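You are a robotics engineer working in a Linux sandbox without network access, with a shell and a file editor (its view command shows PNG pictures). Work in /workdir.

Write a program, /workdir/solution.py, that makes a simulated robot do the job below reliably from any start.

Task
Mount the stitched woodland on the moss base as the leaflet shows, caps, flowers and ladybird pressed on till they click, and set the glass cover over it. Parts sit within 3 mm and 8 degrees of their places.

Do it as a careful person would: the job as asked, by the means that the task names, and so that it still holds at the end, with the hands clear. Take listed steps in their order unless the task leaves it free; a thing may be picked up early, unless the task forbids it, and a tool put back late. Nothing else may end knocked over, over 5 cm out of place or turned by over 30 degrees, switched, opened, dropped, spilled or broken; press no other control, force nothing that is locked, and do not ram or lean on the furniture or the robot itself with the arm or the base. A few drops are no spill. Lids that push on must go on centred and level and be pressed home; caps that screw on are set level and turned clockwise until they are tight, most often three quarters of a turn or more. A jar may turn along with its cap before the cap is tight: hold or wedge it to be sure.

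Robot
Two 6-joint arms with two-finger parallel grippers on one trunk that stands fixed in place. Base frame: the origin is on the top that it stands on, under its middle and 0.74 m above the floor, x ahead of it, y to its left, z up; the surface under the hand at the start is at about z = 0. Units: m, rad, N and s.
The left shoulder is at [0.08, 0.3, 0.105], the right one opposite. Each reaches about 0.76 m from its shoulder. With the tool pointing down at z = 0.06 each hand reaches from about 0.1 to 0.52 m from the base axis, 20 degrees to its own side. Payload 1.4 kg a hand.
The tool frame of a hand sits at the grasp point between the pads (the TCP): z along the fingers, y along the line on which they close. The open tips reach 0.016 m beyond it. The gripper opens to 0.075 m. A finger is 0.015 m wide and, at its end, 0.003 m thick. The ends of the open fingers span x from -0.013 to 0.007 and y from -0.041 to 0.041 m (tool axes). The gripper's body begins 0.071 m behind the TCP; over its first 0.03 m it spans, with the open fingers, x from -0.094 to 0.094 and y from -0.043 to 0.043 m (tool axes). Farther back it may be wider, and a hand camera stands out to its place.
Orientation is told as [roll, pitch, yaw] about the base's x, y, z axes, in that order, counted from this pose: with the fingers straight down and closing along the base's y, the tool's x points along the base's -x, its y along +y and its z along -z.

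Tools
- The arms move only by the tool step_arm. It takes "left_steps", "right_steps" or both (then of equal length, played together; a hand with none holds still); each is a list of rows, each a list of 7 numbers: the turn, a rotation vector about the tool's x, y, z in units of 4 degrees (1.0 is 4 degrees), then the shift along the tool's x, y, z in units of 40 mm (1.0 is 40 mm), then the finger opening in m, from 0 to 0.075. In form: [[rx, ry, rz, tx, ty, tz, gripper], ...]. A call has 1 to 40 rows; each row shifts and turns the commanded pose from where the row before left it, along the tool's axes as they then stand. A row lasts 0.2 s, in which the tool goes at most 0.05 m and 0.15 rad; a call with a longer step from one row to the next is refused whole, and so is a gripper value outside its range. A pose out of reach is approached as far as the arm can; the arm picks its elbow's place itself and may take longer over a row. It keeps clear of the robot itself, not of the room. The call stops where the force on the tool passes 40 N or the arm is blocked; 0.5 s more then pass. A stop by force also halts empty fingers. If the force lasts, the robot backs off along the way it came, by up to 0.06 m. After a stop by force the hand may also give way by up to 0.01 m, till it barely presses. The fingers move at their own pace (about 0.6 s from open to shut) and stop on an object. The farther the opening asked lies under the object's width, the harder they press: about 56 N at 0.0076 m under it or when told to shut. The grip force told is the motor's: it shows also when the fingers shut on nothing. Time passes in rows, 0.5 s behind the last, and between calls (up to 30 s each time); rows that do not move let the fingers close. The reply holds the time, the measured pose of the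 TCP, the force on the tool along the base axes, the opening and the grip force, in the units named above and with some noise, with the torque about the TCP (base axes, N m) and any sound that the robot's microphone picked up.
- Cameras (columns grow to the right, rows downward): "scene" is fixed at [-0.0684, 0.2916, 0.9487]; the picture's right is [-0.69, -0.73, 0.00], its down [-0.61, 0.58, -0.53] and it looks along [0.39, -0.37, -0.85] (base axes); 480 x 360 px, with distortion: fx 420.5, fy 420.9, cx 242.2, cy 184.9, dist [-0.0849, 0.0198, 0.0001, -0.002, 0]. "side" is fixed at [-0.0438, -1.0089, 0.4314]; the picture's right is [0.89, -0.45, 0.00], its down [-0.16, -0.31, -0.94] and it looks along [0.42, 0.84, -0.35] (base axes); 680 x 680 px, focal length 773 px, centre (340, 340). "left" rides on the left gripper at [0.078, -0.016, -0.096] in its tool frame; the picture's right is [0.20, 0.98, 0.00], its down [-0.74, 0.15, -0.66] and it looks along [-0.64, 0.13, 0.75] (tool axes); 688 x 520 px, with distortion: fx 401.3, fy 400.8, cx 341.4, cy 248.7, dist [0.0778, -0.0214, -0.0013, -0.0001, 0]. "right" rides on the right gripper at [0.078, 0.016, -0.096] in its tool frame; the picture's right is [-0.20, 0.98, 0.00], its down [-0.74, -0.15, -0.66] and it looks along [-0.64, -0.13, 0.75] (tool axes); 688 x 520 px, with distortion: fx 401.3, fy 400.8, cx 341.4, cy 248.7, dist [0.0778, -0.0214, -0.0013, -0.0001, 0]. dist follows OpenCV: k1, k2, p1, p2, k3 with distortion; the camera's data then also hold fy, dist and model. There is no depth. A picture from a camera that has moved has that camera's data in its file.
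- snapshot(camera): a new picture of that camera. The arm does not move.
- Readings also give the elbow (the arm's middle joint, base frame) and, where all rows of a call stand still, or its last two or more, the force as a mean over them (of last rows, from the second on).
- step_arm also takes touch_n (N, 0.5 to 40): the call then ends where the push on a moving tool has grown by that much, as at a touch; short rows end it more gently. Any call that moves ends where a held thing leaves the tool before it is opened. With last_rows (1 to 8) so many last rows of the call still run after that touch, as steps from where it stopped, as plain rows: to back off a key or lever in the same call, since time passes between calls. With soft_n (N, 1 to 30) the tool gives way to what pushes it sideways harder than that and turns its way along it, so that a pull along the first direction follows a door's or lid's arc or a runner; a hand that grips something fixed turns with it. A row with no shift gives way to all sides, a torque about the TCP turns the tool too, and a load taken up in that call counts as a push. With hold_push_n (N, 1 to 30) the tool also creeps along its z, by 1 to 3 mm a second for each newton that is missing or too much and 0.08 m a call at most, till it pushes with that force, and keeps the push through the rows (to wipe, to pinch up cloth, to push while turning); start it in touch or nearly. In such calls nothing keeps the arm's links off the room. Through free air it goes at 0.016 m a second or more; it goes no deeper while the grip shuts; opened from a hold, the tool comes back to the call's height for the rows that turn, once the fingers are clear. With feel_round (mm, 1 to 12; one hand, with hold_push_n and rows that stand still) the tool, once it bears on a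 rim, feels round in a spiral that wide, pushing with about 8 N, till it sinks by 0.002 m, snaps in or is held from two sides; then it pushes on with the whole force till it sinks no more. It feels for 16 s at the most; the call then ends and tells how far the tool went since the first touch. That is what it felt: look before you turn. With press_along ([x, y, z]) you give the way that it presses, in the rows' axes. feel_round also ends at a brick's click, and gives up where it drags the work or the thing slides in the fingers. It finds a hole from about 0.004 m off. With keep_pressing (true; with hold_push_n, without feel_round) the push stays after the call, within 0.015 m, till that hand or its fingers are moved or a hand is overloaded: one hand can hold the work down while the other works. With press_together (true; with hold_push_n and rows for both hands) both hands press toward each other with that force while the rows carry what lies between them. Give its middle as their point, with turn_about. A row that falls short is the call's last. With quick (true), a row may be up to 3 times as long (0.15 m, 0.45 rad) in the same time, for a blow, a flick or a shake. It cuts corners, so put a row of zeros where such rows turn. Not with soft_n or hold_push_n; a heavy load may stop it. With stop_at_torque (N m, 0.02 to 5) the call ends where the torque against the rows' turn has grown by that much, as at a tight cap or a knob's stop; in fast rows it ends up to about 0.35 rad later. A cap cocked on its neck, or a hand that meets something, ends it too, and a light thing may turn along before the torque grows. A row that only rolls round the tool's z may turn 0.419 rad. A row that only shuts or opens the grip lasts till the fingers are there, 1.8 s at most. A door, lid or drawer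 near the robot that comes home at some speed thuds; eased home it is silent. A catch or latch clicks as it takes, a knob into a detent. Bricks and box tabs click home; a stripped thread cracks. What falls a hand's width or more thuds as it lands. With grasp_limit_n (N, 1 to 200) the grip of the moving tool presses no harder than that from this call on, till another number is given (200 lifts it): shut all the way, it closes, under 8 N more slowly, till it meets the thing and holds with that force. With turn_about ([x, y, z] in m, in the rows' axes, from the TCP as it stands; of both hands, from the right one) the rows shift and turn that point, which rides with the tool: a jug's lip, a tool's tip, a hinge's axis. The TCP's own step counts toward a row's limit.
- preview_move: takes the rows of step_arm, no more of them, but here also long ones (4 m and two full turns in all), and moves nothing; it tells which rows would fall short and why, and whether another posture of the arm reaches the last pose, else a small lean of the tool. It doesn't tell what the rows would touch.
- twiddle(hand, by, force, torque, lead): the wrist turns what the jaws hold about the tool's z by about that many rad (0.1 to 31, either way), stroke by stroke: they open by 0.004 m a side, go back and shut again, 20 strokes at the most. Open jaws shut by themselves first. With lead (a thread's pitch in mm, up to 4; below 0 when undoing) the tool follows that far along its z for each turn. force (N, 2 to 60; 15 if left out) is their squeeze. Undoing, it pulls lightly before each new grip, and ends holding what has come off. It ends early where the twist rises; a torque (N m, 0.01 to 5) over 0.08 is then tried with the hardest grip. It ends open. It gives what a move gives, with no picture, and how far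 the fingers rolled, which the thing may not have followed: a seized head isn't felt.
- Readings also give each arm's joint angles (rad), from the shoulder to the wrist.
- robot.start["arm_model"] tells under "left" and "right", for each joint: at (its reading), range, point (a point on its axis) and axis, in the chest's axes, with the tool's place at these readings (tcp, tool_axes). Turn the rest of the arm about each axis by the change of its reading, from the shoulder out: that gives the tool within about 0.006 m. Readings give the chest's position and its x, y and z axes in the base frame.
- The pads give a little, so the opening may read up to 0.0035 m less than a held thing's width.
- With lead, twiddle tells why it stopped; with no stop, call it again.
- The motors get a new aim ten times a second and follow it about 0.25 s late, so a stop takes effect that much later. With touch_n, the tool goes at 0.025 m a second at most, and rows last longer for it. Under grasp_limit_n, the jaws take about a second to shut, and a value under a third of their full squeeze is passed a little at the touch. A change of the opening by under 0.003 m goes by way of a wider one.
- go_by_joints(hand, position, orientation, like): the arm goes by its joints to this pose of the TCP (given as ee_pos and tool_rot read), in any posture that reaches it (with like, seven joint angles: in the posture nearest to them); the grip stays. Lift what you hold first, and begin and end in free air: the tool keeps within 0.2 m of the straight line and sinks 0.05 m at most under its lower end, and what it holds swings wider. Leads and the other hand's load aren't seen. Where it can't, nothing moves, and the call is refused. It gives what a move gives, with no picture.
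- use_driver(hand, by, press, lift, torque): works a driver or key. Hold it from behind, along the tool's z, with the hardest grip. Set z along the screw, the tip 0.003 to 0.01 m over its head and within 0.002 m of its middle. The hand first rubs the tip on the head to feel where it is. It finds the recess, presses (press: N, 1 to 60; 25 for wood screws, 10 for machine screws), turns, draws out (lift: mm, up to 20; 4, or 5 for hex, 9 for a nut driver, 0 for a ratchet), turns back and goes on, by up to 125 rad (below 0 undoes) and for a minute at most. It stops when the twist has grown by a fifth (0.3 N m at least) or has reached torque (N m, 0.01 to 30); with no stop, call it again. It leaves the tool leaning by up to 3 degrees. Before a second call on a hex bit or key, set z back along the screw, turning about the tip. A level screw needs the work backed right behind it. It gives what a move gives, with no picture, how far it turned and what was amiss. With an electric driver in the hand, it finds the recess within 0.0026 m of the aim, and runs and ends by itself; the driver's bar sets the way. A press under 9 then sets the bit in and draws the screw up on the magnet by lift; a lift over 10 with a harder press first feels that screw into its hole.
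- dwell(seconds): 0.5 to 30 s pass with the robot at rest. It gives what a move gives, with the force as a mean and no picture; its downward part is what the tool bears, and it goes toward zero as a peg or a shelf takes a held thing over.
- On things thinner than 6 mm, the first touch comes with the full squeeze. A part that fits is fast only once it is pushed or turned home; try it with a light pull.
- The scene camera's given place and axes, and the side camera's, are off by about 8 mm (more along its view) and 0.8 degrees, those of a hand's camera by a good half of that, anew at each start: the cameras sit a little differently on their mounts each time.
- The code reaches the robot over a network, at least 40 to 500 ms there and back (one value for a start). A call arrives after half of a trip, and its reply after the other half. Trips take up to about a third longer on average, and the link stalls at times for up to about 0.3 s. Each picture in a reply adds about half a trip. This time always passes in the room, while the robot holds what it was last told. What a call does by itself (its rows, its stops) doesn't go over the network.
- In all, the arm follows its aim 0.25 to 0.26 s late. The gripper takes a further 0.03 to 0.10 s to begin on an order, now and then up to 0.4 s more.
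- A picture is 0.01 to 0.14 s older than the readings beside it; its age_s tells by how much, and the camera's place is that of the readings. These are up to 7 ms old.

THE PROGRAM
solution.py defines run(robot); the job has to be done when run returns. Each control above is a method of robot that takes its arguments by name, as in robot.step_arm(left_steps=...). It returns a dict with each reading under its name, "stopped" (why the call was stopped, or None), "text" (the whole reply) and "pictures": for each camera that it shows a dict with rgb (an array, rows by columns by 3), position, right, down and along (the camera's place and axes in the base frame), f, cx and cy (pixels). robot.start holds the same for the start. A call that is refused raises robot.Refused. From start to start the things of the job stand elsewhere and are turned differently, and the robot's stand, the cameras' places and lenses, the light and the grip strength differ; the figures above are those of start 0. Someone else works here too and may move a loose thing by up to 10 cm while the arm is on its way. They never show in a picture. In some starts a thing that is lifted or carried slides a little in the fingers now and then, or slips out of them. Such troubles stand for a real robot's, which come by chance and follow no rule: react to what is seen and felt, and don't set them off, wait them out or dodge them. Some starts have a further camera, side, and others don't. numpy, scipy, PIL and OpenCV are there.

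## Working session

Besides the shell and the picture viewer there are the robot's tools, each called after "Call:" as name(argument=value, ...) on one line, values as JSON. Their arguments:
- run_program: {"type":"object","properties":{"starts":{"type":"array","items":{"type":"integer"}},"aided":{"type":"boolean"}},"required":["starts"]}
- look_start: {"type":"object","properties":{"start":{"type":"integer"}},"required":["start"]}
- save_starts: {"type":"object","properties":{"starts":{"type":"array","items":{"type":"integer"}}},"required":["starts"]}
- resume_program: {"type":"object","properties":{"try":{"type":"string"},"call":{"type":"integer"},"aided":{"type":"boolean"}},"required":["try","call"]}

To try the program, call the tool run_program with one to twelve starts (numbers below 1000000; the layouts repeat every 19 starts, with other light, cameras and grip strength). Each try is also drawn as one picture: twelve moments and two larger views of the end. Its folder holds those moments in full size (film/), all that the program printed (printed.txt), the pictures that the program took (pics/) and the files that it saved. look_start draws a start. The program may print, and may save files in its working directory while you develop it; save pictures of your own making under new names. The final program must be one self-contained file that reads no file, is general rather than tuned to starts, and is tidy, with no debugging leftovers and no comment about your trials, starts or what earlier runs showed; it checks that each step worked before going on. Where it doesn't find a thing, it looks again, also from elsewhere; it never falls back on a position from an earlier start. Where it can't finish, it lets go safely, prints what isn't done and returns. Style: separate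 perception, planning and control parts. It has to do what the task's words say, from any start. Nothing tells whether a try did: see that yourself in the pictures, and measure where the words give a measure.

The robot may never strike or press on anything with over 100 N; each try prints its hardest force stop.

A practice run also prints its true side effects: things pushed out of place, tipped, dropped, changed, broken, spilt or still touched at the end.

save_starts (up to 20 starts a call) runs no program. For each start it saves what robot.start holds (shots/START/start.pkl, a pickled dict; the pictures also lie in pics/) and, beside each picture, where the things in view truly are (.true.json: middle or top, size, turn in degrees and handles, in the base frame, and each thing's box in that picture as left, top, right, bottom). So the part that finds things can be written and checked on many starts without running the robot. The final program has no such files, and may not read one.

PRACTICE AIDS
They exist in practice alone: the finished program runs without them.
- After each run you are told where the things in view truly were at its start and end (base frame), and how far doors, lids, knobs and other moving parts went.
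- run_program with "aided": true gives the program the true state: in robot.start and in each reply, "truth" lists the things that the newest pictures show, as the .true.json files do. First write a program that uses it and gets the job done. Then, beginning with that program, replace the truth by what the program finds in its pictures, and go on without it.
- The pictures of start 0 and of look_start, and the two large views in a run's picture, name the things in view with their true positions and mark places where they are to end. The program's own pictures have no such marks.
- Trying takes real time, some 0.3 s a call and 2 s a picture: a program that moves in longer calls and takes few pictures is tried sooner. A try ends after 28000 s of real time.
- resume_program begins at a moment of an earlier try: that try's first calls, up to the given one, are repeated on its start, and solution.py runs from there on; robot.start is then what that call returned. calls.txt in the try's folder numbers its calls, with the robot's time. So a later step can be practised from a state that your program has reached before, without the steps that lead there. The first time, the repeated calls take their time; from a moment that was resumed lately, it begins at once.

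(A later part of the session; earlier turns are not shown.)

```bash
cd /workdir; cat src/00_head.py src/10_geometry.py src/20_arm_model.py src/30_kit.py
```

```text
"""Mounts the stitched woodland on its moss base and sets the glass cover over it.

The file is in six parts: geometry, models of the robot and the kit, perception, planning,
control, and the job itself.  Lengths are in metres, angles in radians, poses are 4x4 matrices.
"""
import base64
import io
import itertools
import zlib
from dataclasses import dataclass, replace
from functools import cached_property, lru_cache

import cv2
import numpy as np
from numpy.lib.stride_tricks import sliding_window_view
from scipy.ndimage import distance_transform_edt
from scipy.sparse.csgraph import dijkstra
from scipy.spatial import ConvexHull
from scipy.spatial.distance import cdist

# =============================================================================================
# Geometry
# =============================================================================================

MM = 1e-3
DEG = np.pi / 180
X, Y, Z = np.eye(3)
norm = np.linalg.norm


def unit(v):
    return v / np.maximum(norm(v, axis=-1, keepdims=True), 1e-12)


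def wrap(angle):
    return (angle + np.pi) % (2 * np.pi) - np.pi


def shift(v):
    """Pure translation(s)."""
    v = np.asarray(v, float)
    pose = np.tile(np.eye(4), v.shape[:-1] + (1, 1))
    pose[..., :3, 3] = v
    return pose


def _axis_turn(i, j, angle):
    angle = np.asarray(angle, float)
    pose = np.tile(np.eye(4), angle.shape + (1, 1))
    pose[..., i, i] = pose[..., j, j] = np.cos(angle)
    pose[..., j, i] = np.sin(angle)
    pose[..., i, j] = -pose[..., j, i]
    return pose


def turn_x(angle):
    return _axis_turn(1, 2, angle)


def turn_y(angle):
    return _axis_turn(2, 0, angle)


def turn_z(angle):
    return _axis_turn(0, 1, angle)


def turn(vector):
    """Pure rotation from a rotation vector."""
    pose = np.eye(4)
    pose[:3, :3] = cv2.Rodrigues(np.array(vector, float))[0]
    return pose


def turn_vector(pose):
    return cv2.Rodrigues(np.ascontiguousarray(pose[:3, :3]))[0].ravel()


def turn_onto(a, b):
    """The shortest rotation that takes direction a to direction b."""
    axis = np.cross(a, b)
    angle = np.arctan2(norm(axis), a @ b)
    if norm(axis) < 1e-9:
        axis = np.cross(a, X if abs(a[0]) < 0.9 else Y)
    return turn(unit(axis) * angle)


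def angle_between(a, b):
    return np.arccos(np.clip(np.sum(unit(a) * unit(b), -1), -1, 1))


def inverse(pose):
    out = np.zeros_like(pose)
    out[..., :3, :3] = np.swapaxes(pose[..., :3, :3], -1, -2)
    out[..., :3, 3:] = -out[..., :3, :3] @ pose[..., :3, 3:]
    out[..., 3, 3] = 1
    return out


def apply(pose, points):
    """Transforms a point or an (n, 3) array of points by a pose or a batch of poses."""
    points = np.asarray(points)
    if points.ndim == 1:
        return pose[..., :3, :3] @ points + pose[..., :3, 3]
    return points @ np.swapaxes(pose[..., :3, :3], -1, -2) + pose[..., None, :3, 3]


def about(point, rotation):
    """A rotation whose axis passes through the point."""
    return shift(point) @ rotation @ shift(-np.asarray(point, float))


def heading(pose):
    return np.arctan2(pose[..., 1, 0], pose[..., 0, 0])


def least_squares(residuals, start, rounds=8, step=1e-4):
    """Damped Gauss-Newton with numeric derivatives, for unknowns scaled to about one."""
    x = np.array(start, float)
    r = residuals(x)
    for _ in range(rounds):
        slope = np.stack([(residuals(x + d) - r) / step for d in np.eye(len(x)) * step], 1)
        move = -np.linalg.solve(slope.T @ slope + 1e-9 * np.eye(len(x)), slope.T @ r)
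        for share in (1.0, 0.3, 0.1):
            trial = residuals(x + share * move)
            if trial @ trial < r @ r:
                break
        else:
            break
        gain = r @ r - trial @ trial
        x, r = x + share * move, trial
        if gain < 1e-3:
            break
    return x


def soften(residual, scale):
    """Reshapes residuals so that their squares follow a Cauchy loss, which discounts outliers."""
    return np.sign(residual) * scale * np.sqrt(np.log1p((residual / scale) ** 2))


# =============================================================================================
# Models: the arms
# =============================================================================================

SIDES = {"left": 1, "right": -1}
UPPER_ARM, FOREARM, WRIST_LINK = 0.264, np.array([0.245, 0.0, 0.060]), 0.074
SHOULDER_OFFSET = 0.02
WRIST_TO_TOOL = turn_y(np.pi / 2) @ shift([0.044, 0.0, 0.1664])
TOOL_DOWN = turn_y(np.pi)
FULL_OPENING = 0.075

# Joints, alike for both arms: swivel, shoulder, elbow, wrist pitch, wrist yaw, roll.
JOINT_LOW = np.array([-2.58, -1.535, 0.035, -1.535, -1.535, -2.059])
JOINT_HIGH = np.array([2.58, 2.059, 3.054, 1.535, 1.535, 2.059])

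CAMERA_MOUNT = {1: shift([0.0783, -0.01625, -0.09625]) @ turn([-0.5993, -0.4881, 1.3047]),
                -1: shift([0.0783, 0.01625, -0.09625]) @ turn([-0.5150, -0.6328, 1.6903])}


def swivel_point(side):
    return np.array([0.06, 0.3 * side, 0.105])


def link_frames(side, q):
    """Frames of upper arm, forearm, wrist link and tool for joint angles q (may be a batch)."""
    q = np.moveaxis(np.asarray(q, float), -1, 0)
    upper = shift(swivel_point(side)) @ turn_z(q[0]) @ shift(X * SHOULDER_OFFSET) @ turn_y(q[1])
    fore = upper @ shift(Z * UPPER_ARM) @ turn_y(q[2] - np.pi / 2)
    wrist = fore @ shift(FOREARM) @ turn_y(q[3])
    tool = wrist @ shift(X * WRIST_LINK) @ turn_z(q[4]) @ turn_x(q[5]) @ WRIST_TO_TOOL
    return upper, fore, wrist, tool


def forward(side, q):
    return link_frames(side, q)[3]


def backward(side, tool):
    """Elbow-up joint angles for tool pose(s); NaN where the arm is too short."""
    flange = tool @ inverse(WRIST_TO_TOOL)
    w = flange[..., :3, 3] - swivel_point(side)
    swivel = np.arctan2(w[..., 1], w[..., 0])
    local = turn_z(-swivel) @ flange
    yaw = np.arcsin(np.clip(local[..., 1, 0], -1, 1))
    pitch = np.arctan2(-local[..., 2, 0], local[..., 0, 0])
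    rest = turn_z(-yaw) @ turn_y(-pitch) @ local
    roll = np.arctan2(rest[..., 2, 1], rest[..., 1, 1])
    out = np.hypot(w[..., 0], w[..., 1]) - SHOULDER_OFFSET - WRIST_LINK * np.cos(pitch)
    up = w[..., 2] + WRIST_LINK * np.sin(pitch)
    fore = norm(FOREARM)
    cosine = (out ** 2 + up ** 2 - UPPER_ARM ** 2 - fore ** 2) / (2 * UPPER_ARM * fore)
    bend = np.arccos(np.where(abs(cosine) < 1, cosine, np.nan))
    shoulder = np.arctan2(out, up) - np.arctan2(fore * np.sin(bend),
                                                UPPER_ARM + fore * np.cos(bend))
    elbow = bend + np.arctan2(FOREARM[2], FOREARM[0])
    return np.stack([swivel, shoulder, elbow, pitch - shoulder - elbow + np.pi / 2, yaw, roll], -1)


def gravity_torques(q):
    """Torque of the arm's own weight about each joint, in N m."""
    upper, fore, wrist, tool = link_frames(1, q)
    centre = apply(wrist, X * WRIST_LINK)
    weights = [(13.7, apply(upper, Z * UPPER_ARM / 2)), (9.8, apply(fore, FOREARM / 2)),
               (4.6, apply(wrist, [0.0555, 0, 0.05])), (10.8, apply(tool, [-0.0376, 0, -0.1187]))]
    hinges = [(frame[..., :3, 3], frame[..., :3, 1]) for frame in (upper, fore, wrist)]
    hinges.append((centre, wrist[..., :3, 2]))
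    torques = np.zeros(np.shape(q))
    for j, (point, axis) in enumerate(hinges):
        moment = sum(weight * (place - point) for weight, place in weights[j:])
        torques[..., j + 1] = axis[..., 1] * moment[..., 0] - axis[..., 0] * moment[..., 1]
    return torques


class Kinematics:
    """Where a hand and its camera truly are, given the motors' angles.

    The errors are joint offsets, sag under gravity, a shift and lean of the whole arm, and the
    camera's seat on its mount.  They are given in units of their expected spread.
    """

    USUAL = MM * np.r_[[0] * 6,  1.1, 2, 6, 13,  0, 0, -4,  0, -17.5,  0, 0, -1,  0, 0, 0]
    SPREAD = MM * np.r_[15, 10, 40, 35, 30, 45,  0.6, 4, 5, 5,  3, 3, 2,  3, 4,  4, 3, 4,  4, 4, 4]

    def __init__(self, side, errors=None):
        self.side = side
        self.errors = np.zeros(len(self.SPREAD)) if errors is None else errors
        e = self.USUAL + self.errors * self.SPREAD
        self.offsets = e[:6]
        self.sag = np.r_[0, e[6:10], 0]
        self.stand = shift(e[10:13]) @ about(swivel_point(side), turn([e[13], e[14], 0]))
        self.mount = shift(e[15:18]) @ CAMERA_MOUNT[side] @ turn(e[18:21])

    def frames(self, q, torques=None):
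        torques = gravity_torques(q) if torques is None else torques
        angles = q + self.offsets + self.sag * torques
        return [self.stand @ frame for frame in link_frames(self.side, angles)]

    def tool(self, q, torques=None):
        return self.frames(q, torques)[3]

    def motors(self, tool):
        """Motor angles that bring the tool to the pose(s); NaN where it is out of reach."""
        angles = backward(self.side, inverse(self.stand) @ tool) - self.offsets
        q = angles - self.sag * gravity_torques(angles)
        return angles - self.sag * gravity_torques(q)


def joint_room(q):
    """How far the joints are from their ends and from singular postures; negative if beyond."""
    wrist = apply(link_frames(1, q)[2], X * WRIST_LINK) - swivel_point(1)
    outward = wrist[..., 0] * np.cos(q[..., 0]) + wrist[..., 1] * np.sin(q[..., 0])
    room = np.minimum(q - JOINT_LOW, JOINT_HIGH - q).min(-1)
    return np.nan_to_num(np.minimum(room, np.minimum(q[..., 2] - 0.5, 4 * outward - 0.2)), nan=-1.0)


def jacobian(side, q, point):
    """How a point given in the tool's frame moves with each joint."""
    moved = apply(forward(side, q + np.eye(6) * 1e-5), point)
    return (moved - apply(forward(side, q), point)).T / 1e-5


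# The robot's bulk, as balls (x, y, z, radius).  A finger's y counts from its gripping face.
FINGER_BALLS = MM * np.array([
    [5, 1.6, 14.5, 1.7], [-2, 1.6, 14.5, 1.7], [4, 2.5, 7, 2.7], [-2, 2.5, 7, 2.7],
    [-8, 2.5, 7, 2.7], [3, 3.5, -2, 3.7], [-6, 3.5, -2, 3.7], [-15, 3.5, -2, 3.7],
    [2, 4.5, -13, 5], [-11, 4.5, -13, 5], [-24, 4.5, -13, 5], [0, 7, -26, 7.5], [-16, 7, -26, 7.5],
    [-33, 7, -26, 7.5], [-3, 11, -42, 11], [-24, 11, -42, 11], [-46, 11, -42, 11],
    [-4, 15, -60, 15], [-32, 15, -60, 15], [-60, 15, -54, 15], [-86, 15, -60, 15]])
PALM_BALLS = MM * np.array(
    [[x, y, -78, 18] for x in (-8, -44, -82) for y in (-33, -11, 11, 33)]
    + [[-44, 0, z, 35] for z in (-105, -135, -166, -195)]
    + [[x, 0, -119, 13] for x in (0, 20, 40, 60)])
LINK_BALLS = (np.array([[0, 0, z, 0.05] for z in np.linspace(0.12, UPPER_ARM, 4)]),
              np.array([[x, 0, FOREARM[2], 0.046] for x in np.linspace(0.03, FOREARM[0], 6)]),
              np.array([[0.03, 0, 0.035, 0.04], [0.065, 0, 0.075, 0.048]]))


def hand_balls(side, opening):
    finger = FINGER_BALLS + [0, opening / 2, 0, 0]
    camera = [0.086, -0.016 * side, -0.107, 0.024]
    return np.vstack([finger, finger * [1, -1, 1, 1], PALM_BALLS, camera])


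def placed(pose, balls):
    """Balls moved by a pose or by a batch of poses."""
    centres = apply(pose, balls[:, :3])
    return np.concatenate([centres, np.broadcast_to(balls[:, 3:], centres.shape[:-1] + (1,))], -1)


def ball_gaps(balls, others):
    """For each of the balls, its gap to the nearest of the others."""
    squares = (np.sum(balls[..., :3] ** 2, -1)[..., None] + np.sum(others[:, :3] ** 2, -1)
               - 2 * balls[..., :3] @ others[:, :3].T)
    return (np.sqrt(np.maximum(squares, 0)) - others[:, 3]).min(-1) - balls[..., 3]


def self_gap(side, q):
    """The gap between a hand and its own upper arm."""
    upper, _, _, tool = link_frames(side, q)
    balls = hand_balls(side, FULL_OPENING / 2)
    x, y, z = np.moveaxis(apply(inverse(upper) @ tool, balls[:, :3]), -1, 0)
    distance = np.sqrt(x ** 2 + y ** 2 + (z - np.clip(z, 0, UPPER_ARM)) ** 2)
    return (distance - 0.05 - balls[:, 3]).min(-1)


# =============================================================================================
# Models: the kit
# =============================================================================================

# The base's frame lies on the moss, x to the right and y to the back as seen from its name plate.
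BASE_HEIGHT, PLINTH_HEIGHT, HOLDER_HEIGHT = 0.034, 0.018, 0.018
BASE_RADIUS, MOSS_RADIUS, COVER_RADIUS = 0.106, 0.089, 0.094
SOCKETS = MM * np.array([[-50.2, 8.4, 0], [-55.7, -41.3, 0], [0.2, 32.7, 0], [-23.1, -20.1, 0],
                         [17.6, -18.7, 0], [59.1, -1.5, 0], [41.7, -52.3, 0], [-45.1, 52.1, 0],
                         [44.3, 45.1, 0], [-10.3, -58.7, 0]])
FIRST_SLOT = 7
HOLDER_SIZE = np.array([0.226, 0.270])
PEG_LENGTH = 12 * MM

MATERIALS = ("other", "table", "holder", "base", "robot", "knob", "brass", "wood", "stalk", "stem",
             "collar", "dark frond", "light frond", "nut", "husk", "shell", "snail", "red", "brown",
             "yellow", "ladybird", "calyx", "white", "blue")
MATERIAL = {name: index for index, name in enumerate(MATERIALS)}
OTHER, TABLE, HOLDER, BASE, ROBOT = range(5)


def lathe(material, *profile):
    """A convex, round piece from (radius, z) pairs in mm."""
    angles = np.arange(24) * np.pi / 12
    return MATERIAL[material], MM * np.array([[r * np.cos(a), r * np.sin(a), z]
                                              for r, z in profile for a in angles])


def slab(material, *corners):
    """A convex piece from (x, y, z) corners in mm, mirrored in y."""
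    return MATERIAL[material], MM * np.array([[x, s * y, z] for x, y, z in corners for s in (1, -1)])


def block(material, *corners):
    """A convex piece from (x, y, z) corners in mm, mirrored in x and y."""
    return slab(material, *[(s * x, y, z) for x, y, z in corners for s in (1, -1)])


def dome(material, radius, wall, height):
    return lathe(material, (radius, 0), *[(radius * np.cos(a), wall + (height - wall) * np.sin(a))
                                          for a in np.linspace(0, np.pi / 2, 7)])


@dataclass(eq=False)
class Shape:
    """A stack of convex pieces (material, corners); its frame is at its foot, with z up."""
    kind: str
    pieces: list

    @cached_property
    def corners(self):
        return np.vstack([corners for _, corners in self.pieces])

    @cached_property
    def height(self):
        return self.corners[:, 2].max()

    @property
    def middle(self):
        return Z * self.height / 2

    @property
    def has_peg(self):
        return self.pieces[0][0] == MATERIAL["wood"]

    @property
    def is_round(self):
        return self.kind not in ("fern", "snail")

    @cached_property
    def rests(self):
        """The ways in which the shape can rest on level ground, the upright one first."""
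        tilts = {"fern": [0, 93], "snail": [0, 90, -90], "acorn": [0, 92], "stalk": [0, 93],
                 "stem": [0, 90], "cover": [0], "flower": [0, 66, 170]}.get(self.kind, [0, 90, 180])
        turns = turn_x(np.array(tilts) * DEG)
        return shift(-Z * apply(turns, self.corners)[..., 2:].min(1)) @ turns

    @cached_property
    def balls(self):
        """A few balls that together fill the shape and stand out from it only a little."""
        balls = []
        for _, corners in self.pieces:
            hull = ConvexHull(corners)
            pitch = max(1.5 * MM, (hull.volume / 900) ** (1 / 3))
            axes = [np.linspace(low, high, 2 * int((high - low) / pitch / 2) + 3)
                    for low, high in zip(corners.min(0), corners.max(0))]
            points = np.vstack([np.stack(np.meshgrid(*axes), -1).reshape(-1, 3), corners])
            depth = -(points @ hull.equations[:, :3].T + hull.equations[:, 3]).max(1)
            points, radii = points[depth > -1e-6], depth[depth > -1e-6] + 0.6 * pitch
            covers = cdist(points, points) < radii[:, None] + 0.6 * pitch
            while covers.size:
                best = covers.sum(1).argmax()
                balls.append([*points[best], radii[best]])
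                covers = covers[:, ~covers[best]]
        return np.array(balls)


ROUND_PEG = lathe("wood", (3, 0), (4, 1), (4, 12))
FLAT_PEG = block("wood", (6.2, 1.8, 0), (7, 2.5, 0.8), (7, 2.5, 12))


def stud(height):
    return lathe("wood", (3, height - 7), (3, height - 1), (2.1, height))


def stalk_shape(height):
    return Shape("stalk", [ROUND_PEG, lathe("stalk", (8.3, 12), (8.5, 14), (8.2, 17), (6.7, 25)),
                           lathe("stalk", (6.7, 25), (6.5, height - 7)), stud(height)])


def stem_shape(height):
    return Shape("stem", [ROUND_PEG, lathe("stem", (7, 12), (7, 15), (4.9, 18)),
                          lathe("stem", (4.9, 18), (4.9, height - 11)),
                          lathe("stem", (4.9, height - 11), (6.6, height - 8.7), (6.6, height - 7)),
                          stud(height)])


def fern_shape(frond, height):
    return Shape("fern", [
        FLAT_PEG,
        block("collar", (8.2, 4.2, 12), (10, 4.4, 13.7), (8.4, 6, 13.7), (10, 4.4, 22.6),
              (8.4, 6, 22.6), (8.2, 4.2, 24.3)),
        block(frond, (2.5, 2, 24.3), (8, 2.5, 31), (15, 0.5, 35), (2.5, 2.3, height - 6),
              (1, 1, height))])


def acorn_shape():
    return Shape("acorn", [ROUND_PEG, lathe("husk", (6.2, 12), (9.7, 17), (9.7, 24)),
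                           lathe("nut", (8.4, 24), (8.4, 32), (6.3, 38.8), (1.2, 42))])


def snail_shape():
    return Shape("snail", [
        FLAT_PEG,
        slab("snail", (-20, 0.5, 14), (-14, 2, 12), (-13, 4.5, 14.7), (-10, 2, 18), (0, 4, 12),
             (0, 7, 15.3), (4, 3, 19), (14, 3, 12), (14, 5.6, 15.3), (15, 2.5, 18), (20, 1.5, 15.3)),
        slab("shell", (-11.7, 3.5, 26), (-10.8, 3.5, 30), (-8, 3.5, 33.7), (-3.5, 3.3, 35.8),
             (2, 3.3, 34.8), (5.8, 3.3, 31.3), (7.3, 3.3, 27.5), (-1, 3.3, 20), (-4.5, 3.5, 19),
             (-8.5, 3.5, 19.8), (-11, 3.5, 22.3), (-7, 6.7, 23), (-7, 6.7, 29), (0, 6.7, 31),
             (3, 6.7, 27))])


def cap_shape(colour, radius, height, *more):
    return Shape("cap", [dome(colour, radius, 8, height), *more])


def flower_shape(colour):
    return Shape("flower", [lathe("calyx", (8.7, 0), (12, 10.5)),
                            lathe(colour, (12, 10.5), (14.3, 12.5), (11, 14.5), (3.5, 17))])


def ladybird_shape():
    return Shape("ladybird", [lathe("ladybird", (9, 0), (9, 7.5), (7.6, 10.3), (4.5, 12.6),
                                    (0, 13.3))])


def cover_shape():
    return Shape("cover", [dome("other", 95, 90, 148),
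                           lathe("knob", (9, 156), (13.5, 160), (13.5, 177), (8, 181))])


@dataclass(eq=False)
class Part:
    name: str
    shape: Shape
    seat: object = None              # a socket's index, or the name of the part it is pressed on
    pose: np.ndarray = None
    mounted: bool = False
    failures: int = 0

    @property
    def middle(self):
        return apply(self.pose, self.shape.middle)


def make_kit():
    """The parts in the order of the leaflet."""
    return [Part("inner acorn", acorn_shape(), 3), Part("outer acorn", acorn_shape(), 6),
            Part("snail", snail_shape(), 9),
            Part("short stalk", stalk_shape(45), 4), Part("medium stalk", stalk_shape(65), 0),
            Part("tall stalk", stalk_shape(87), 2),
            Part("tall fern", fern_shape("dark frond", 99), 7),
            Part("short fern", fern_shape("light frond", 81), 8),
            Part("short stem", stem_shape(53), 1), Part("tall stem", stem_shape(79), 5),
            Part("yellow cap", cap_shape("yellow", 17, 17.5), "short stalk"),
            Part("white flower", flower_shape("white"), "short stem"),
            Part("brown cap", cap_shape("brown", 21, 20), "medium stalk"),
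            Part("blue flower", flower_shape("blue"), "tall stem"),
            Part("red cap", cap_shape("red", 26, 23, lathe("brass", (2.2, 23), (2.2, 26.2), (1.4, 27))),
                 "tall stalk"),
            Part("ladybird", ladybird_shape(), "red cap"),
            Part("cover", cover_shape())]
```

```bash
cd /workdir; cat src/35_scene.py src/38_segmenter.py src/40_views.py src/50_parts.py
```

```text
# =============================================================================================
# Models: the scene as it is believed to be
# =============================================================================================

# The raster on which things that are not of the kit are mapped.
CLUTTER_CORNER, CLUTTER_PITCH, CLUTTER_CELLS = np.array([-0.2, -1.1, 0.0]), 0.01, (115, 220, 45)


@dataclass(eq=False)
class Hand:
    """The state of one arm."""
    name: str
    kinematics: Kinematics
    q: np.ndarray = None
    opening: float = FULL_OPENING
    load: Part = None
    hold: np.ndarray = None          # the load's pose in the tool's frame

    @property
    def side(self):
        return SIDES[self.name]

    @property
    def tool(self):
        return self.kinematics.tool(self.q)

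    def balls(self, q):
        """The bulk of hand, load and arm at the joint angles q (may be a batch)."""
        *links, tool = self.kinematics.frames(q)
        balls = [placed(tool, hand_balls(self.side, self.opening))]
        if self.load is not None:
            balls.append(placed(tool @ self.hold, self.load.shape.balls))
        return np.concatenate(balls + list(map(placed, links, LINK_BALLS)), -2)


def prism_distance(outside, above):
    """Distance to an upright solid, from how far points are outside its outline and over it."""
    return np.where((outside > 0) & (above > 0), np.hypot(outside, above),
                    np.maximum(outside, above))


class Scene:
    def __init__(self):
        self.hands = {name: Hand(name, Kinematics(side)) for name, side in SIDES.items()}
        self.parts = make_kit()
        self.base = None
        self.holder = None
        self.clutter = None

    def other(self, hand):
        return self.hands["left" if hand.name == "right" else "right"]

    def part(self, name):
        return next(part for part in self.parts if part.name == name)

    def bearer(self, part):
        """The part onto which this one is pressed, if any."""
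        return self.part(part.seat) if isinstance(part.seat, str) else None

    def seat(self, part):
        """The pose in which the part is to end."""
        bearer = self.bearer(part)
        if bearer:
            return bearer.pose @ shift(Z * bearer.shape.pieces[-1][1][:, 2].min())
        if part.seat is None:
            return self.base @ shift(Z * (PLINTH_HEIGHT - BASE_HEIGHT))
        return self.base @ shift(SOCKETS[part.seat] - Z * PEG_LENGTH)

    def resting(self):
        """The parts whose place is known and that no hand holds."""
        loads = [hand.load for hand in self.hands.values()]
        return [part for part in self.parts if part.pose is not None and part not in loads]

    def is_taken(self, shape, pose):
        """Whether a shape at the pose would lie deep in a part whose place is known."""
        balls = placed(pose, shape.balls)
        return any(ball_gaps(balls, placed(part.pose, part.shape.balls)).min()
                   < (-0.03 if "cover" in (shape.kind, part.shape.kind) else -8 * MM)
                   for part in self.resting())

    def set_clutter(self, heights):
        levels = np.arange(CLUTTER_CELLS[2]) * CLUTTER_PITCH
        free = levels >= heights[..., None]
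        self.clutter = ((distance_transform_edt(free) - 1) * CLUTTER_PITCH).astype(np.float32)

    def outside_holder(self, points):
        local = abs(apply(inverse(self.holder), points)[..., :2]) - HOLDER_SIZE / 2
        return prism_distance(local[..., 0], local[..., 1])

    def table_room(self, points):
        """How far points on the table are from the base and the holder."""
        room = norm(points[..., :2] - self.base[:2, 3], axis=-1) - BASE_RADIUS
        return room if self.holder is None else np.minimum(room, self.outside_holder(points))

    def ground_distance(self, points):
        """How far points are from the table, the base and the holder."""
        gap = z = points[..., 2]
        if self.base is not None:
            radius = norm(points[..., :2] - self.base[:2, 3], axis=-1)
            gap = np.minimum(gap, prism_distance(radius - MOSS_RADIUS, z - BASE_HEIGHT))
            gap = np.minimum(gap, prism_distance(radius - BASE_RADIUS, z - PLINTH_HEIGHT))
        if self.holder is not None:
            gap = np.minimum(gap, prism_distance(self.outside_holder(points), z - HOLDER_HEIGHT))
        return gap

    def fixed_distance(self, points):
        """How far points are from the robot's feet and mast, and from the clutter."""
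        x, y, z = np.moveaxis(points, -1, 0)
        feet = prism_distance(np.hypot(x - 0.06, abs(y) - 0.3) - 0.05, z - 0.10)
        mast = np.hypot(x + 0.32 * np.maximum(z - 0.06, 0), y) - np.where(z < 0.08, 0.045, 0.035)
        plates = prism_distance(prism_distance(abs(x - 0.06) - 0.042, abs(abs(y) - 0.3) - 0.106),
                                z - 0.026)
        gap = np.minimum(plates, np.minimum(feet, mast))
        if self.clutter is not None:
            cells = np.rint((points - CLUTTER_CORNER) / CLUTTER_PITCH).astype(int)
            index = np.ravel_multi_index(np.moveaxis(cells, -1, 0), CLUTTER_CELLS, mode="clip")
            gap = np.minimum(gap, self.clutter.ravel()[index])
        return gap


# =============================================================================================
# Perception: a small convolutional network that tells the material at each place of a picture
# =============================================================================================

SEGMENTER_SHAPES = ((9, 12, 24), (1, 96, 32), (9, 32, 32), (1, 128, 48), (9, 48, 48), (1, 192, 40),
                    (9, 40, 40), (1, 40, 48), (9, 48, 32), (9, 32, 24), (9, 24, 32), (1, 32, 24))


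@lru_cache
def segmenter_layers():
    """Weights (taps, inputs, outputs) and biases of each layer."""
    stream = io.BytesIO(zlib.decompress(base64.b85decode("".join(SEGMENTER_WEIGHTS.split()))))
    layers = []
    for shape in SEGMENTER_SHAPES:
        scale, bias = np.frombuffer(stream.read(4 * shape[2]), "<f2").astype("f4").reshape(2, -1)
        weights = np.frombuffer(stream.read(np.prod(shape)), np.int8).reshape(shape)
        layers.append((weights * scale, bias))
    return layers


def convolve(index, image):
    weights, bias = segmenter_layers()[index]
    if len(weights) == 1:
        return image @ weights[0] + bias
    windows = sliding_window_view(np.pad(image, ((1, 1), (1, 1), (0, 0))), (3, 3, image.shape[2]))
    result = np.empty(image.shape[:2] + bias.shape, np.float32)
    for row, out in zip(windows, result):
        np.add(row.reshape(len(row), -1) @ weights.reshape(-1, len(bias)), bias, out=out)
    return result


def segment(rgb):
    """The two likeliest materials of each 2x2 block of pixels, and their shares (of 255)."""
    def layer(index, image):
        image = convolve(index, image)
        return np.maximum(image, 0, out=image)

    def halve(image):
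        rows, columns = image.shape[0] // 2, image.shape[1] // 2
        return image.reshape(rows, 2, columns, -1).swapaxes(1, 2).reshape(rows, columns, -1)

    def double(image):
        return image.repeat(2, 1).repeat(2, 0)

    height, width = rgb.shape[:2]
    padded = np.pad(rgb, ((0, -height % 16), (0, -width % 16), (0, 0)), "edge").astype(np.float32)
    opponents = np.float32([[0.6, 3, 0], [0.6, -3, 3], [0.6, 0, -3]])
    a = layer(0, halve((np.log(padded + 16) - 4.8) @ opponents))
    b = layer(1, halve(a))
    b += layer(2, b)
    c = layer(3, halve(b))
    c += layer(4, c)
    d = layer(5, halve(c))
    c += double(layer(7, d + layer(6, d)))
    b += double(layer(8, c))
    a += double(layer(9, b))
    odds = convolve(11, layer(10, a))[:height // 2, :width // 2]
    labels = [odds.argmax(-1, keepdims=True)]
    odds -= np.take_along_axis(odds, labels[0], -1)
    total = np.exp(np.maximum(odds, -30, out=odds), out=odds) @ np.ones((len(MATERIALS), 1), "f4")
    np.put_along_axis(odds, labels[0], 0, -1)
    labels.append(odds.argmax(-1, keepdims=True))
    shares = [255 / total, 255 / total * np.take_along_axis(odds, labels[1], -1)]
    return np.array(labels, np.uint8)[..., 0], np.rint(shares).astype(np.uint8)[..., 0]


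# =============================================================================================
# Perception: pictures
# =============================================================================================

class View:
    """A picture of a hand's camera, with the motors' angles and the camera's estimated pose."""

    def __init__(self, hand, picture, opening):
        self.hand, self.opening, self.rgb = hand, opening, picture["rgb"]
        self.size = np.array(self.rgb.shape[1::-1])
        self.focal = np.array([picture["f"], picture.get("fy", picture["f"])])
        self.centre = np.array([picture["cx"], picture["cy"]])
        self.distortion = np.array(picture.get("dist", np.zeros(5)), float)
        u, _, vt = np.linalg.svd(np.array([picture[k] for k in ("right", "down", "along")]).T)
        self.pose = shift(picture["position"])
        self.pose[:3, :3] = u @ vt
        self.q = backward(SIDES[hand], self.pose @ inverse(CAMERA_MOUNT[SIDES[hand]]))

    @property
    def eye(self):
        return self.pose[:3, 3]

    def project(self, points, pose=None):
        """Pixels at which world points appear."""
        pose = self.pose if pose is None else pose
        local = (points - pose[:3, 3]) @ pose[:3, :3]
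        flat = np.where(local[..., 2:] > MM, local[..., :2] / np.maximum(local[..., 2:], MM), 9.0)
        k1, k2, p1, p2 = self.distortion[:4]
        r2 = np.minimum(np.sum(flat ** 2, -1, keepdims=True), 2.0)
        tangential = np.array([p2, p1])
        gain = 1 + r2 * (k1 + k2 * r2) + 2 * (flat @ tangential)[..., None]
        return (flat * gain + r2 * tangential) * self.focal + self.centre

    def bearings(self, pixels):
        """Unit directions, in the camera's own axes, of the rays through (n, 2) pixels."""
        flat = ((np.reshape(pixels, (-1, 1, 2)) - self.centre) / self.focal).astype(float)
        if not len(flat):
            return np.zeros((0, 3))
        flat = cv2.undistortPoints(flat, np.eye(3), self.distortion)[:, 0]
        return unit(np.c_[flat, np.ones(len(flat))])

    def rays(self, pixels):
        return self.bearings(pixels) @ self.pose[:3, :3].T

    def on_level(self, pixels, height):
        """Where the rays through the pixels meet a level plane."""
        rays = self.rays(pixels)
        return self.eye + rays * (height - self.eye[2]) / np.minimum(rays[:, 2:], -1e-3)

    def contains(self, pixels, border=2):
        inside = (pixels > border) & (pixels < self.size - 1 - border)
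        return inside[..., 0] & inside[..., 1]

    @cached_property
    def segments(self):
        return segment(self.rgb)

    @property
    def labels(self):
        return self.segments[0][0]

    def material_at(self, pixels):
        """The likeliest material at the pixels; beyond the picture, as if the robot hid it."""
        cells = np.clip(pixels + 0.5, 0, self.size - 1).astype(int) // 2
        return np.where(self.contains(pixels), self.labels[cells[..., 1], cells[..., 0]], ROBOT)

    def share(self, materials, pixels):
        """How much of the picture at each pixel is of the material given for it."""
        labels, shares = (maps.reshape(2, -1) for maps in self.segments)
        fine, cell = np.modf(np.clip((pixels - 0.5) / 2, 0, self.size / 2 - 1.001))
        columns, total = self.size[0] // 2, 0
        corner = (cell[..., 1] * columns + cell[..., 0]).astype(int)
        for i, j in itertools.product((0, 1), (0, 1)):
            at = corner + i + j * columns
            weight = abs(1 - i - fine[..., 0]) * abs(1 - j - fine[..., 1])
            total = total + weight * (shares[:, at] * (labels[:, at] == materials)).max(0)
        return total / 255

    @cached_property
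    def blobs(self):
        """For each material of the parts, the middles of its patches, in pixels."""
        found = {}
        for material in range(ROBOT + 1, len(MATERIALS)):
            mask = (self.labels == material).astype(np.uint8)
            _, _, stats, middles = cv2.connectedComponentsWithStats(mask)
            found[material] = 2 * middles[1:][stats[1:, cv2.CC_STAT_AREA] >= 10] + 0.5
        return found


def sample(image, pixels):
    """The image's values at a 2-D array of fractional pixels."""
    return cv2.remap(image, pixels.astype(np.float32), None, cv2.INTER_LINEAR,
                     borderMode=cv2.BORDER_REPLICATE)


def square_grid(half, pitch):
    """Points of a square raster in the plane z = 0."""
    ticks = np.arange(-round(half / pitch), round(half / pitch) + 1) * pitch
    return np.stack(np.broadcast_arrays(ticks[None], ticks[:, None], 0.0), -1)


def best_match(image, template):
    """Correlation and sub-pixel offset from the image's middle of the template's best match."""
    scores = cv2.matchTemplate(image, template, cv2.TM_CCOEFF_NORMED)
    _, best, _, (i, j) = cv2.minMaxLoc(scores)
    if not (0 < i < scores.shape[1] - 1 and 0 < j < scores.shape[0] - 1):
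        return -1.0, np.zeros(2)
    before, after = scores[[j, j - 1], [i - 1, i]], scores[[j, j + 1], [i + 1, i]]
    fine = 0.5 * (before - after) / np.minimum(before - 2 * best + after, -1e-9)
    return best, np.array([i, j]) + fine - (np.array(scores.shape[::-1]) - 1) / 2


# =============================================================================================
# Perception: the poses of the parts
# =============================================================================================

# How well a pose is known beforehand: shifts (mm) and turns (degrees) about x, y and z.
ON_GROUND = np.array([30, 30, 3, 8, 8, 60])
RING_THICKNESS = 3 * MM


def ring_outline(view, pose):
    """The two edges of the cover's brass ring, in the form of outline()."""
    spokes = turn_z(np.arange(60) * np.pi / 30)[:, :3, 0]
    ring = spokes * COVER_RADIUS + Z * RING_THICKNESS / 2
    across = unit(np.cross(np.cross(Z, spokes), ring - apply(inverse(pose), view.eye)))
    points = np.vstack([ring + side * across * RING_THICKNESS / 2 for side in (1, -1)])
    pixels = view.project(apply(pose, points))
    return (points, pixels, unit(pixels - np.roll(pixels, len(ring), 0)),
            np.full(len(points), MATERIAL["brass"]))


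def outline(view, shape, pose):
    """Points on the visible edges of a shape's pieces, their pixels, normals and materials."""
    eye_height = apply(inverse(pose), view.eye)[2]
    pieces = []
    for material, corners in shape.pieces:
        pixels = view.project(apply(pose, corners))
        if material == OTHER or not view.contains(pixels, -400).all():
            continue
        hull = cv2.convexHull(pixels.astype(np.float32), returnPoints=False)[:, 0]
        sides = pixels[np.roll(hull, -1)] - pixels[hull]
        normals = unit(sides[:, ::-1] * [1, -1])
        run = np.r_[0, np.cumsum(norm(sides, axis=1))]
        places = np.interp(np.arange(1, run[-1], 2 + run[-1] / 80), run, np.arange(len(run)))
        side, along = places.astype(int), places[:, None] % 1
        points = corners[hull[side]] * (1 - along) + corners[np.roll(hull, -1)[side]] * along
        depth = max(corners[:, 2].min() - eye_height, eye_height - corners[:, 2].max())
        pieces.append((material, depth, points, normals[side],
                       normals, np.sum(normals * pixels[hull], 1)))
    edges = [ring_outline(view, pose) if shape.kind == "cover" else
             (np.zeros((0, 3)), np.zeros((0, 2)), np.zeros((0, 2)), np.zeros(0, int))]
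    for material, depth, points, normals, own, _ in pieces:
        pixels = view.project(apply(pose, points))
        shown = np.ones(len(points), bool)
        for other, other_depth, _, _, walls, offsets in pieces:
            if walls is not own and (other == material or other_depth < depth):
                shown &= ((pixels + normals) @ walls.T - offsets).max(1) > 0.5
                shown &= (pixels @ walls.T - offsets).max(1) > (0 if other == material else 1.5)
        edges.append((points[shown], pixels[shown], normals[shown], np.full(shown.sum(), material)))
    return [np.concatenate(column) for column in zip(*edges)]


def find_edges(view, shape, pose, reach):
    """How far out the picture has its edge at each point of the outline; NaN for no edge.

    Points at which something else may hide the shape are left out.
    """
    points, pixels, normals, materials = outline(view, shape, pose)
    steps = np.linspace(-reach, reach, 17)
    share = view.share(materials[:, None], pixels[:, None] + normals[:, None] * steps[:, None])
    inner, outer = share[:, :-1], share[:, 1:]
    places = steps[:-1] + (inner - 0.5) / np.maximum(inner - outer, 1e-3) * reach / 8
    places = np.where((inner >= 0.5) & (outer < 0.5), places, np.inf)
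    misses = np.take_along_axis(places, abs(places).argmin(1)[:, None], 1)[:, 0]
    found = np.isfinite(misses)
    beyond = view.material_at(pixels + normals * np.where(found, misses + 2.5, -1)[:, None])
    free = (beyond < ROBOT) | np.isin(beyond, materials)
    return points[free], normals[free], np.where(found, misses, np.nan)[free]


def fit_pose(shape, views, guess, doubt, axes=np.eye(3), reaches=(8, 4, 2, 2)):
    """The pose near the guess at which the shape's outline lies on the edges in the views.

    doubt is the spread of the guess along the axes, and reaches are how far (mm) edges are
    sought in each round.  Each view may be a little off as a whole, and its edges a little wide.
    """
    pose = guess
    for reach in reaches:
        middle = apply(pose, shape.middle)
        so_far = np.r_[(middle - apply(guess, shape.middle)) @ axes / MM,
                       turn_vector(pose @ inverse(guess)) @ axes / DEG, np.zeros(3 * len(views))]
        stiffness = np.r_[doubt, np.tile([0.7, 0.7, 0.25], len(views))] ** -2.0
        slopes, misses, scales = [], [], []
        for k, view in enumerate(views):
            pixels = max(reach * MM * view.focal[0] / norm(middle - view.eye), 3)
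            points, normals, miss = find_edges(view, shape, pose, pixels)
            found = ~np.isnan(miss)
            points, normals = apply(pose, points[found]), normals[found]
            moved = view.project(points[:, None] + np.eye(4, 3) * MM)
            gradient = np.einsum("nij,nj->ni", moved[:, :3] - moved[:, 3:], normals)
            slope = np.zeros((len(points), len(stiffness)))
            slope[:, :3] = gradient @ axes
            slope[:, 3:6] = np.cross(points - middle, gradient) @ axes * DEG / MM
            slope[:, 6 + 3 * k:9 + 3 * k] = np.c_[normals, np.ones(len(points))]
            slopes.append(slope)
            misses.append(miss[found])
            scales.append(np.full(len(points), pixels / 7))
        slope, miss, scale = map(np.concatenate, (slopes, misses, scales))
        move = np.zeros(len(stiffness))
        for leniency in (3, 1.5, 1, 1):
            weighted = slope.T / (1 + ((miss - slope @ move) / (leniency * scale)) ** 2)
            move = np.linalg.solve(weighted @ slope + np.diag(stiffness),
                                   weighted @ miss - stiffness * so_far)
        pose = shift(axes @ move[:3] * MM) @ about(middle, turn(axes @ move[3:6] * DEG)) @ pose
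    return pose


def agreement(shape, views, pose):
    """The share of the shape's outline that lies on edges in the views, from 0 to 1."""
    misses = np.concatenate([[], *(find_edges(view, shape, pose, 4)[2] for view in views)])
    return np.nansum(1 - (misses / 4) ** 2) / (len(misses) + 5)


def clearest_views(views, shape, pose, count):
    """The views that show a place best, from directions that differ."""
    probes = apply(pose, shape.balls[:, :3])
    if shape.kind == "cover":
        probes = apply(pose, shape.corners[:24])
    lines = np.array([view.eye for view in views]) - probes.mean(0)
    worth = np.array([np.mean(view.material_at(view.project(probes)) != ROBOT) ** 2
                      for view in views]) / norm(lines, axis=1)
    chosen = []
    while len(chosen) < count and worth.max() > 0.05:
        best = worth.argmax()
        chosen.append(views[best])
        worth *= np.minimum(0.4 + angle_between(lines, lines[best]), 1)
        worth[best] = 0
    return chosen


def guess_poses(scene, shape, views, count):
    """Rough resting poses of a shape that put its pieces on patches of their materials."""
    material, corners = max(shape.pieces, key=lambda piece: np.ptp(piece[1], axis=0).prod())
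    guesses = []
    for k, rest in enumerate(shape.rests):
        turned = turn_z(np.arange(1 if k == 0 and shape.is_round else 24) * np.pi / 12) @ rest
        centres = apply(turned, corners.mean(0))
        for level in (0, HOLDER_HEIGHT, BASE_HEIGHT):
            sunk = k == 0 and level > 0 and shape.has_peg
            height = level - sunk * PEG_LENGTH + centres[0, 2]
            spots = np.vstack([view.on_level(view.blobs[material], height) for view in views])
            _, first = np.unique(np.rint(spots / (4 * MM)), axis=0, return_index=True)
            spots = spots[first]
            spots = spots[scene.ground_distance(spots * [1, 1, 0] + Z * level) < 0.02]
            guesses.append((shift(spots[:, None] - centres) @ turned).reshape(-1, 4, 4))
    guesses = np.concatenate(guesses)
    probes = [(m, c.mean(0) + 0.33 * np.ptp(c, axis=0) * way)
              for m, c in shape.pieces for way in (X, -X, Z, -Z)]
    materials, points = (np.array(column) for column in zip(*probes))
    points = apply(guesses, points)
    own = np.isin(np.arange(len(MATERIALS)), materials)
    hits, looks = np.zeros(len(guesses)), np.full(len(guesses), len(probes) / 2)
    for view in views:
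        near = view.contains(view.project(points[:, 0]), -60)
        seen = view.material_at(view.project(points[near]))
        hits[near] += own[seen].sum(1) + (seen == materials).sum(1)
        looks[near] += (own[seen] | (seen < ROBOT)).sum(1)
    score, best = hits / looks, []
    while len(best) < count and len(score) and score.max() > 0.6:
        k = score.argmax()
        best.append(guesses[k])
        score[norm(points - points[k], axis=-1)[:, 2::4].max(1) < 0.3 * shape.height] = 0
    if shape.kind == "snail":
        best += [pose @ shift(-5 * MM * X) @ turn_z(np.pi) for pose in best[:2]]
    return best


def guess_cover(views):
    """The place on the table at which most brass lies on a circle of the cover's size."""
    pitch = 4 * MM
    votes = np.zeros((300, 600), np.float32)
    corner = np.array([-0.2, -1.2, 0])
    for view in views:
        pixels = 2 * np.argwhere(view.labels == MATERIAL["brass"])[:, ::-1] + 0.5
        cells = np.rint((view.on_level(pixels, RING_THICKNESS / 2) - corner) / pitch)[:, :2]
        cells = cells[np.all((cells >= 0) & (cells < votes.shape), 1)].astype(int)
        votes[cells[:, 0], cells[:, 1]] += 1
    ring = np.exp(-((norm(square_grid(0.11, pitch), axis=-1) - COVER_RADIUS) / pitch) ** 2)
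    score = cv2.filter2D(np.sqrt(votes), -1, ring, borderType=cv2.BORDER_CONSTANT)
    return shift(corner + pitch * np.r_[np.unravel_index(score.argmax(), score.shape), 0])


def find_parts(scene, parts, views):
    """Gives those of the parts a pose that the views show resting somewhere."""
    candidates = []
    for part in parts:
        shape = part.shape
        cover = shape.kind == "cover"
        for guess in [guess_cover(views)] if cover else guess_poses(scene, shape, views, 6):
            some = clearest_views(views, shape, guess, 6)
            if len(some) >= 2:
                pose = fit_pose(shape, some, guess, ON_GROUND)
                candidates.append((agreement(shape, some, pose), part, pose))
    for score, part, pose in sorted(candidates, key=lambda candidate: -candidate[0]):
        if part.pose is None and score > 0.5 and not scene.is_taken(part.shape, pose):
            part.pose, part.score = pose, score
```

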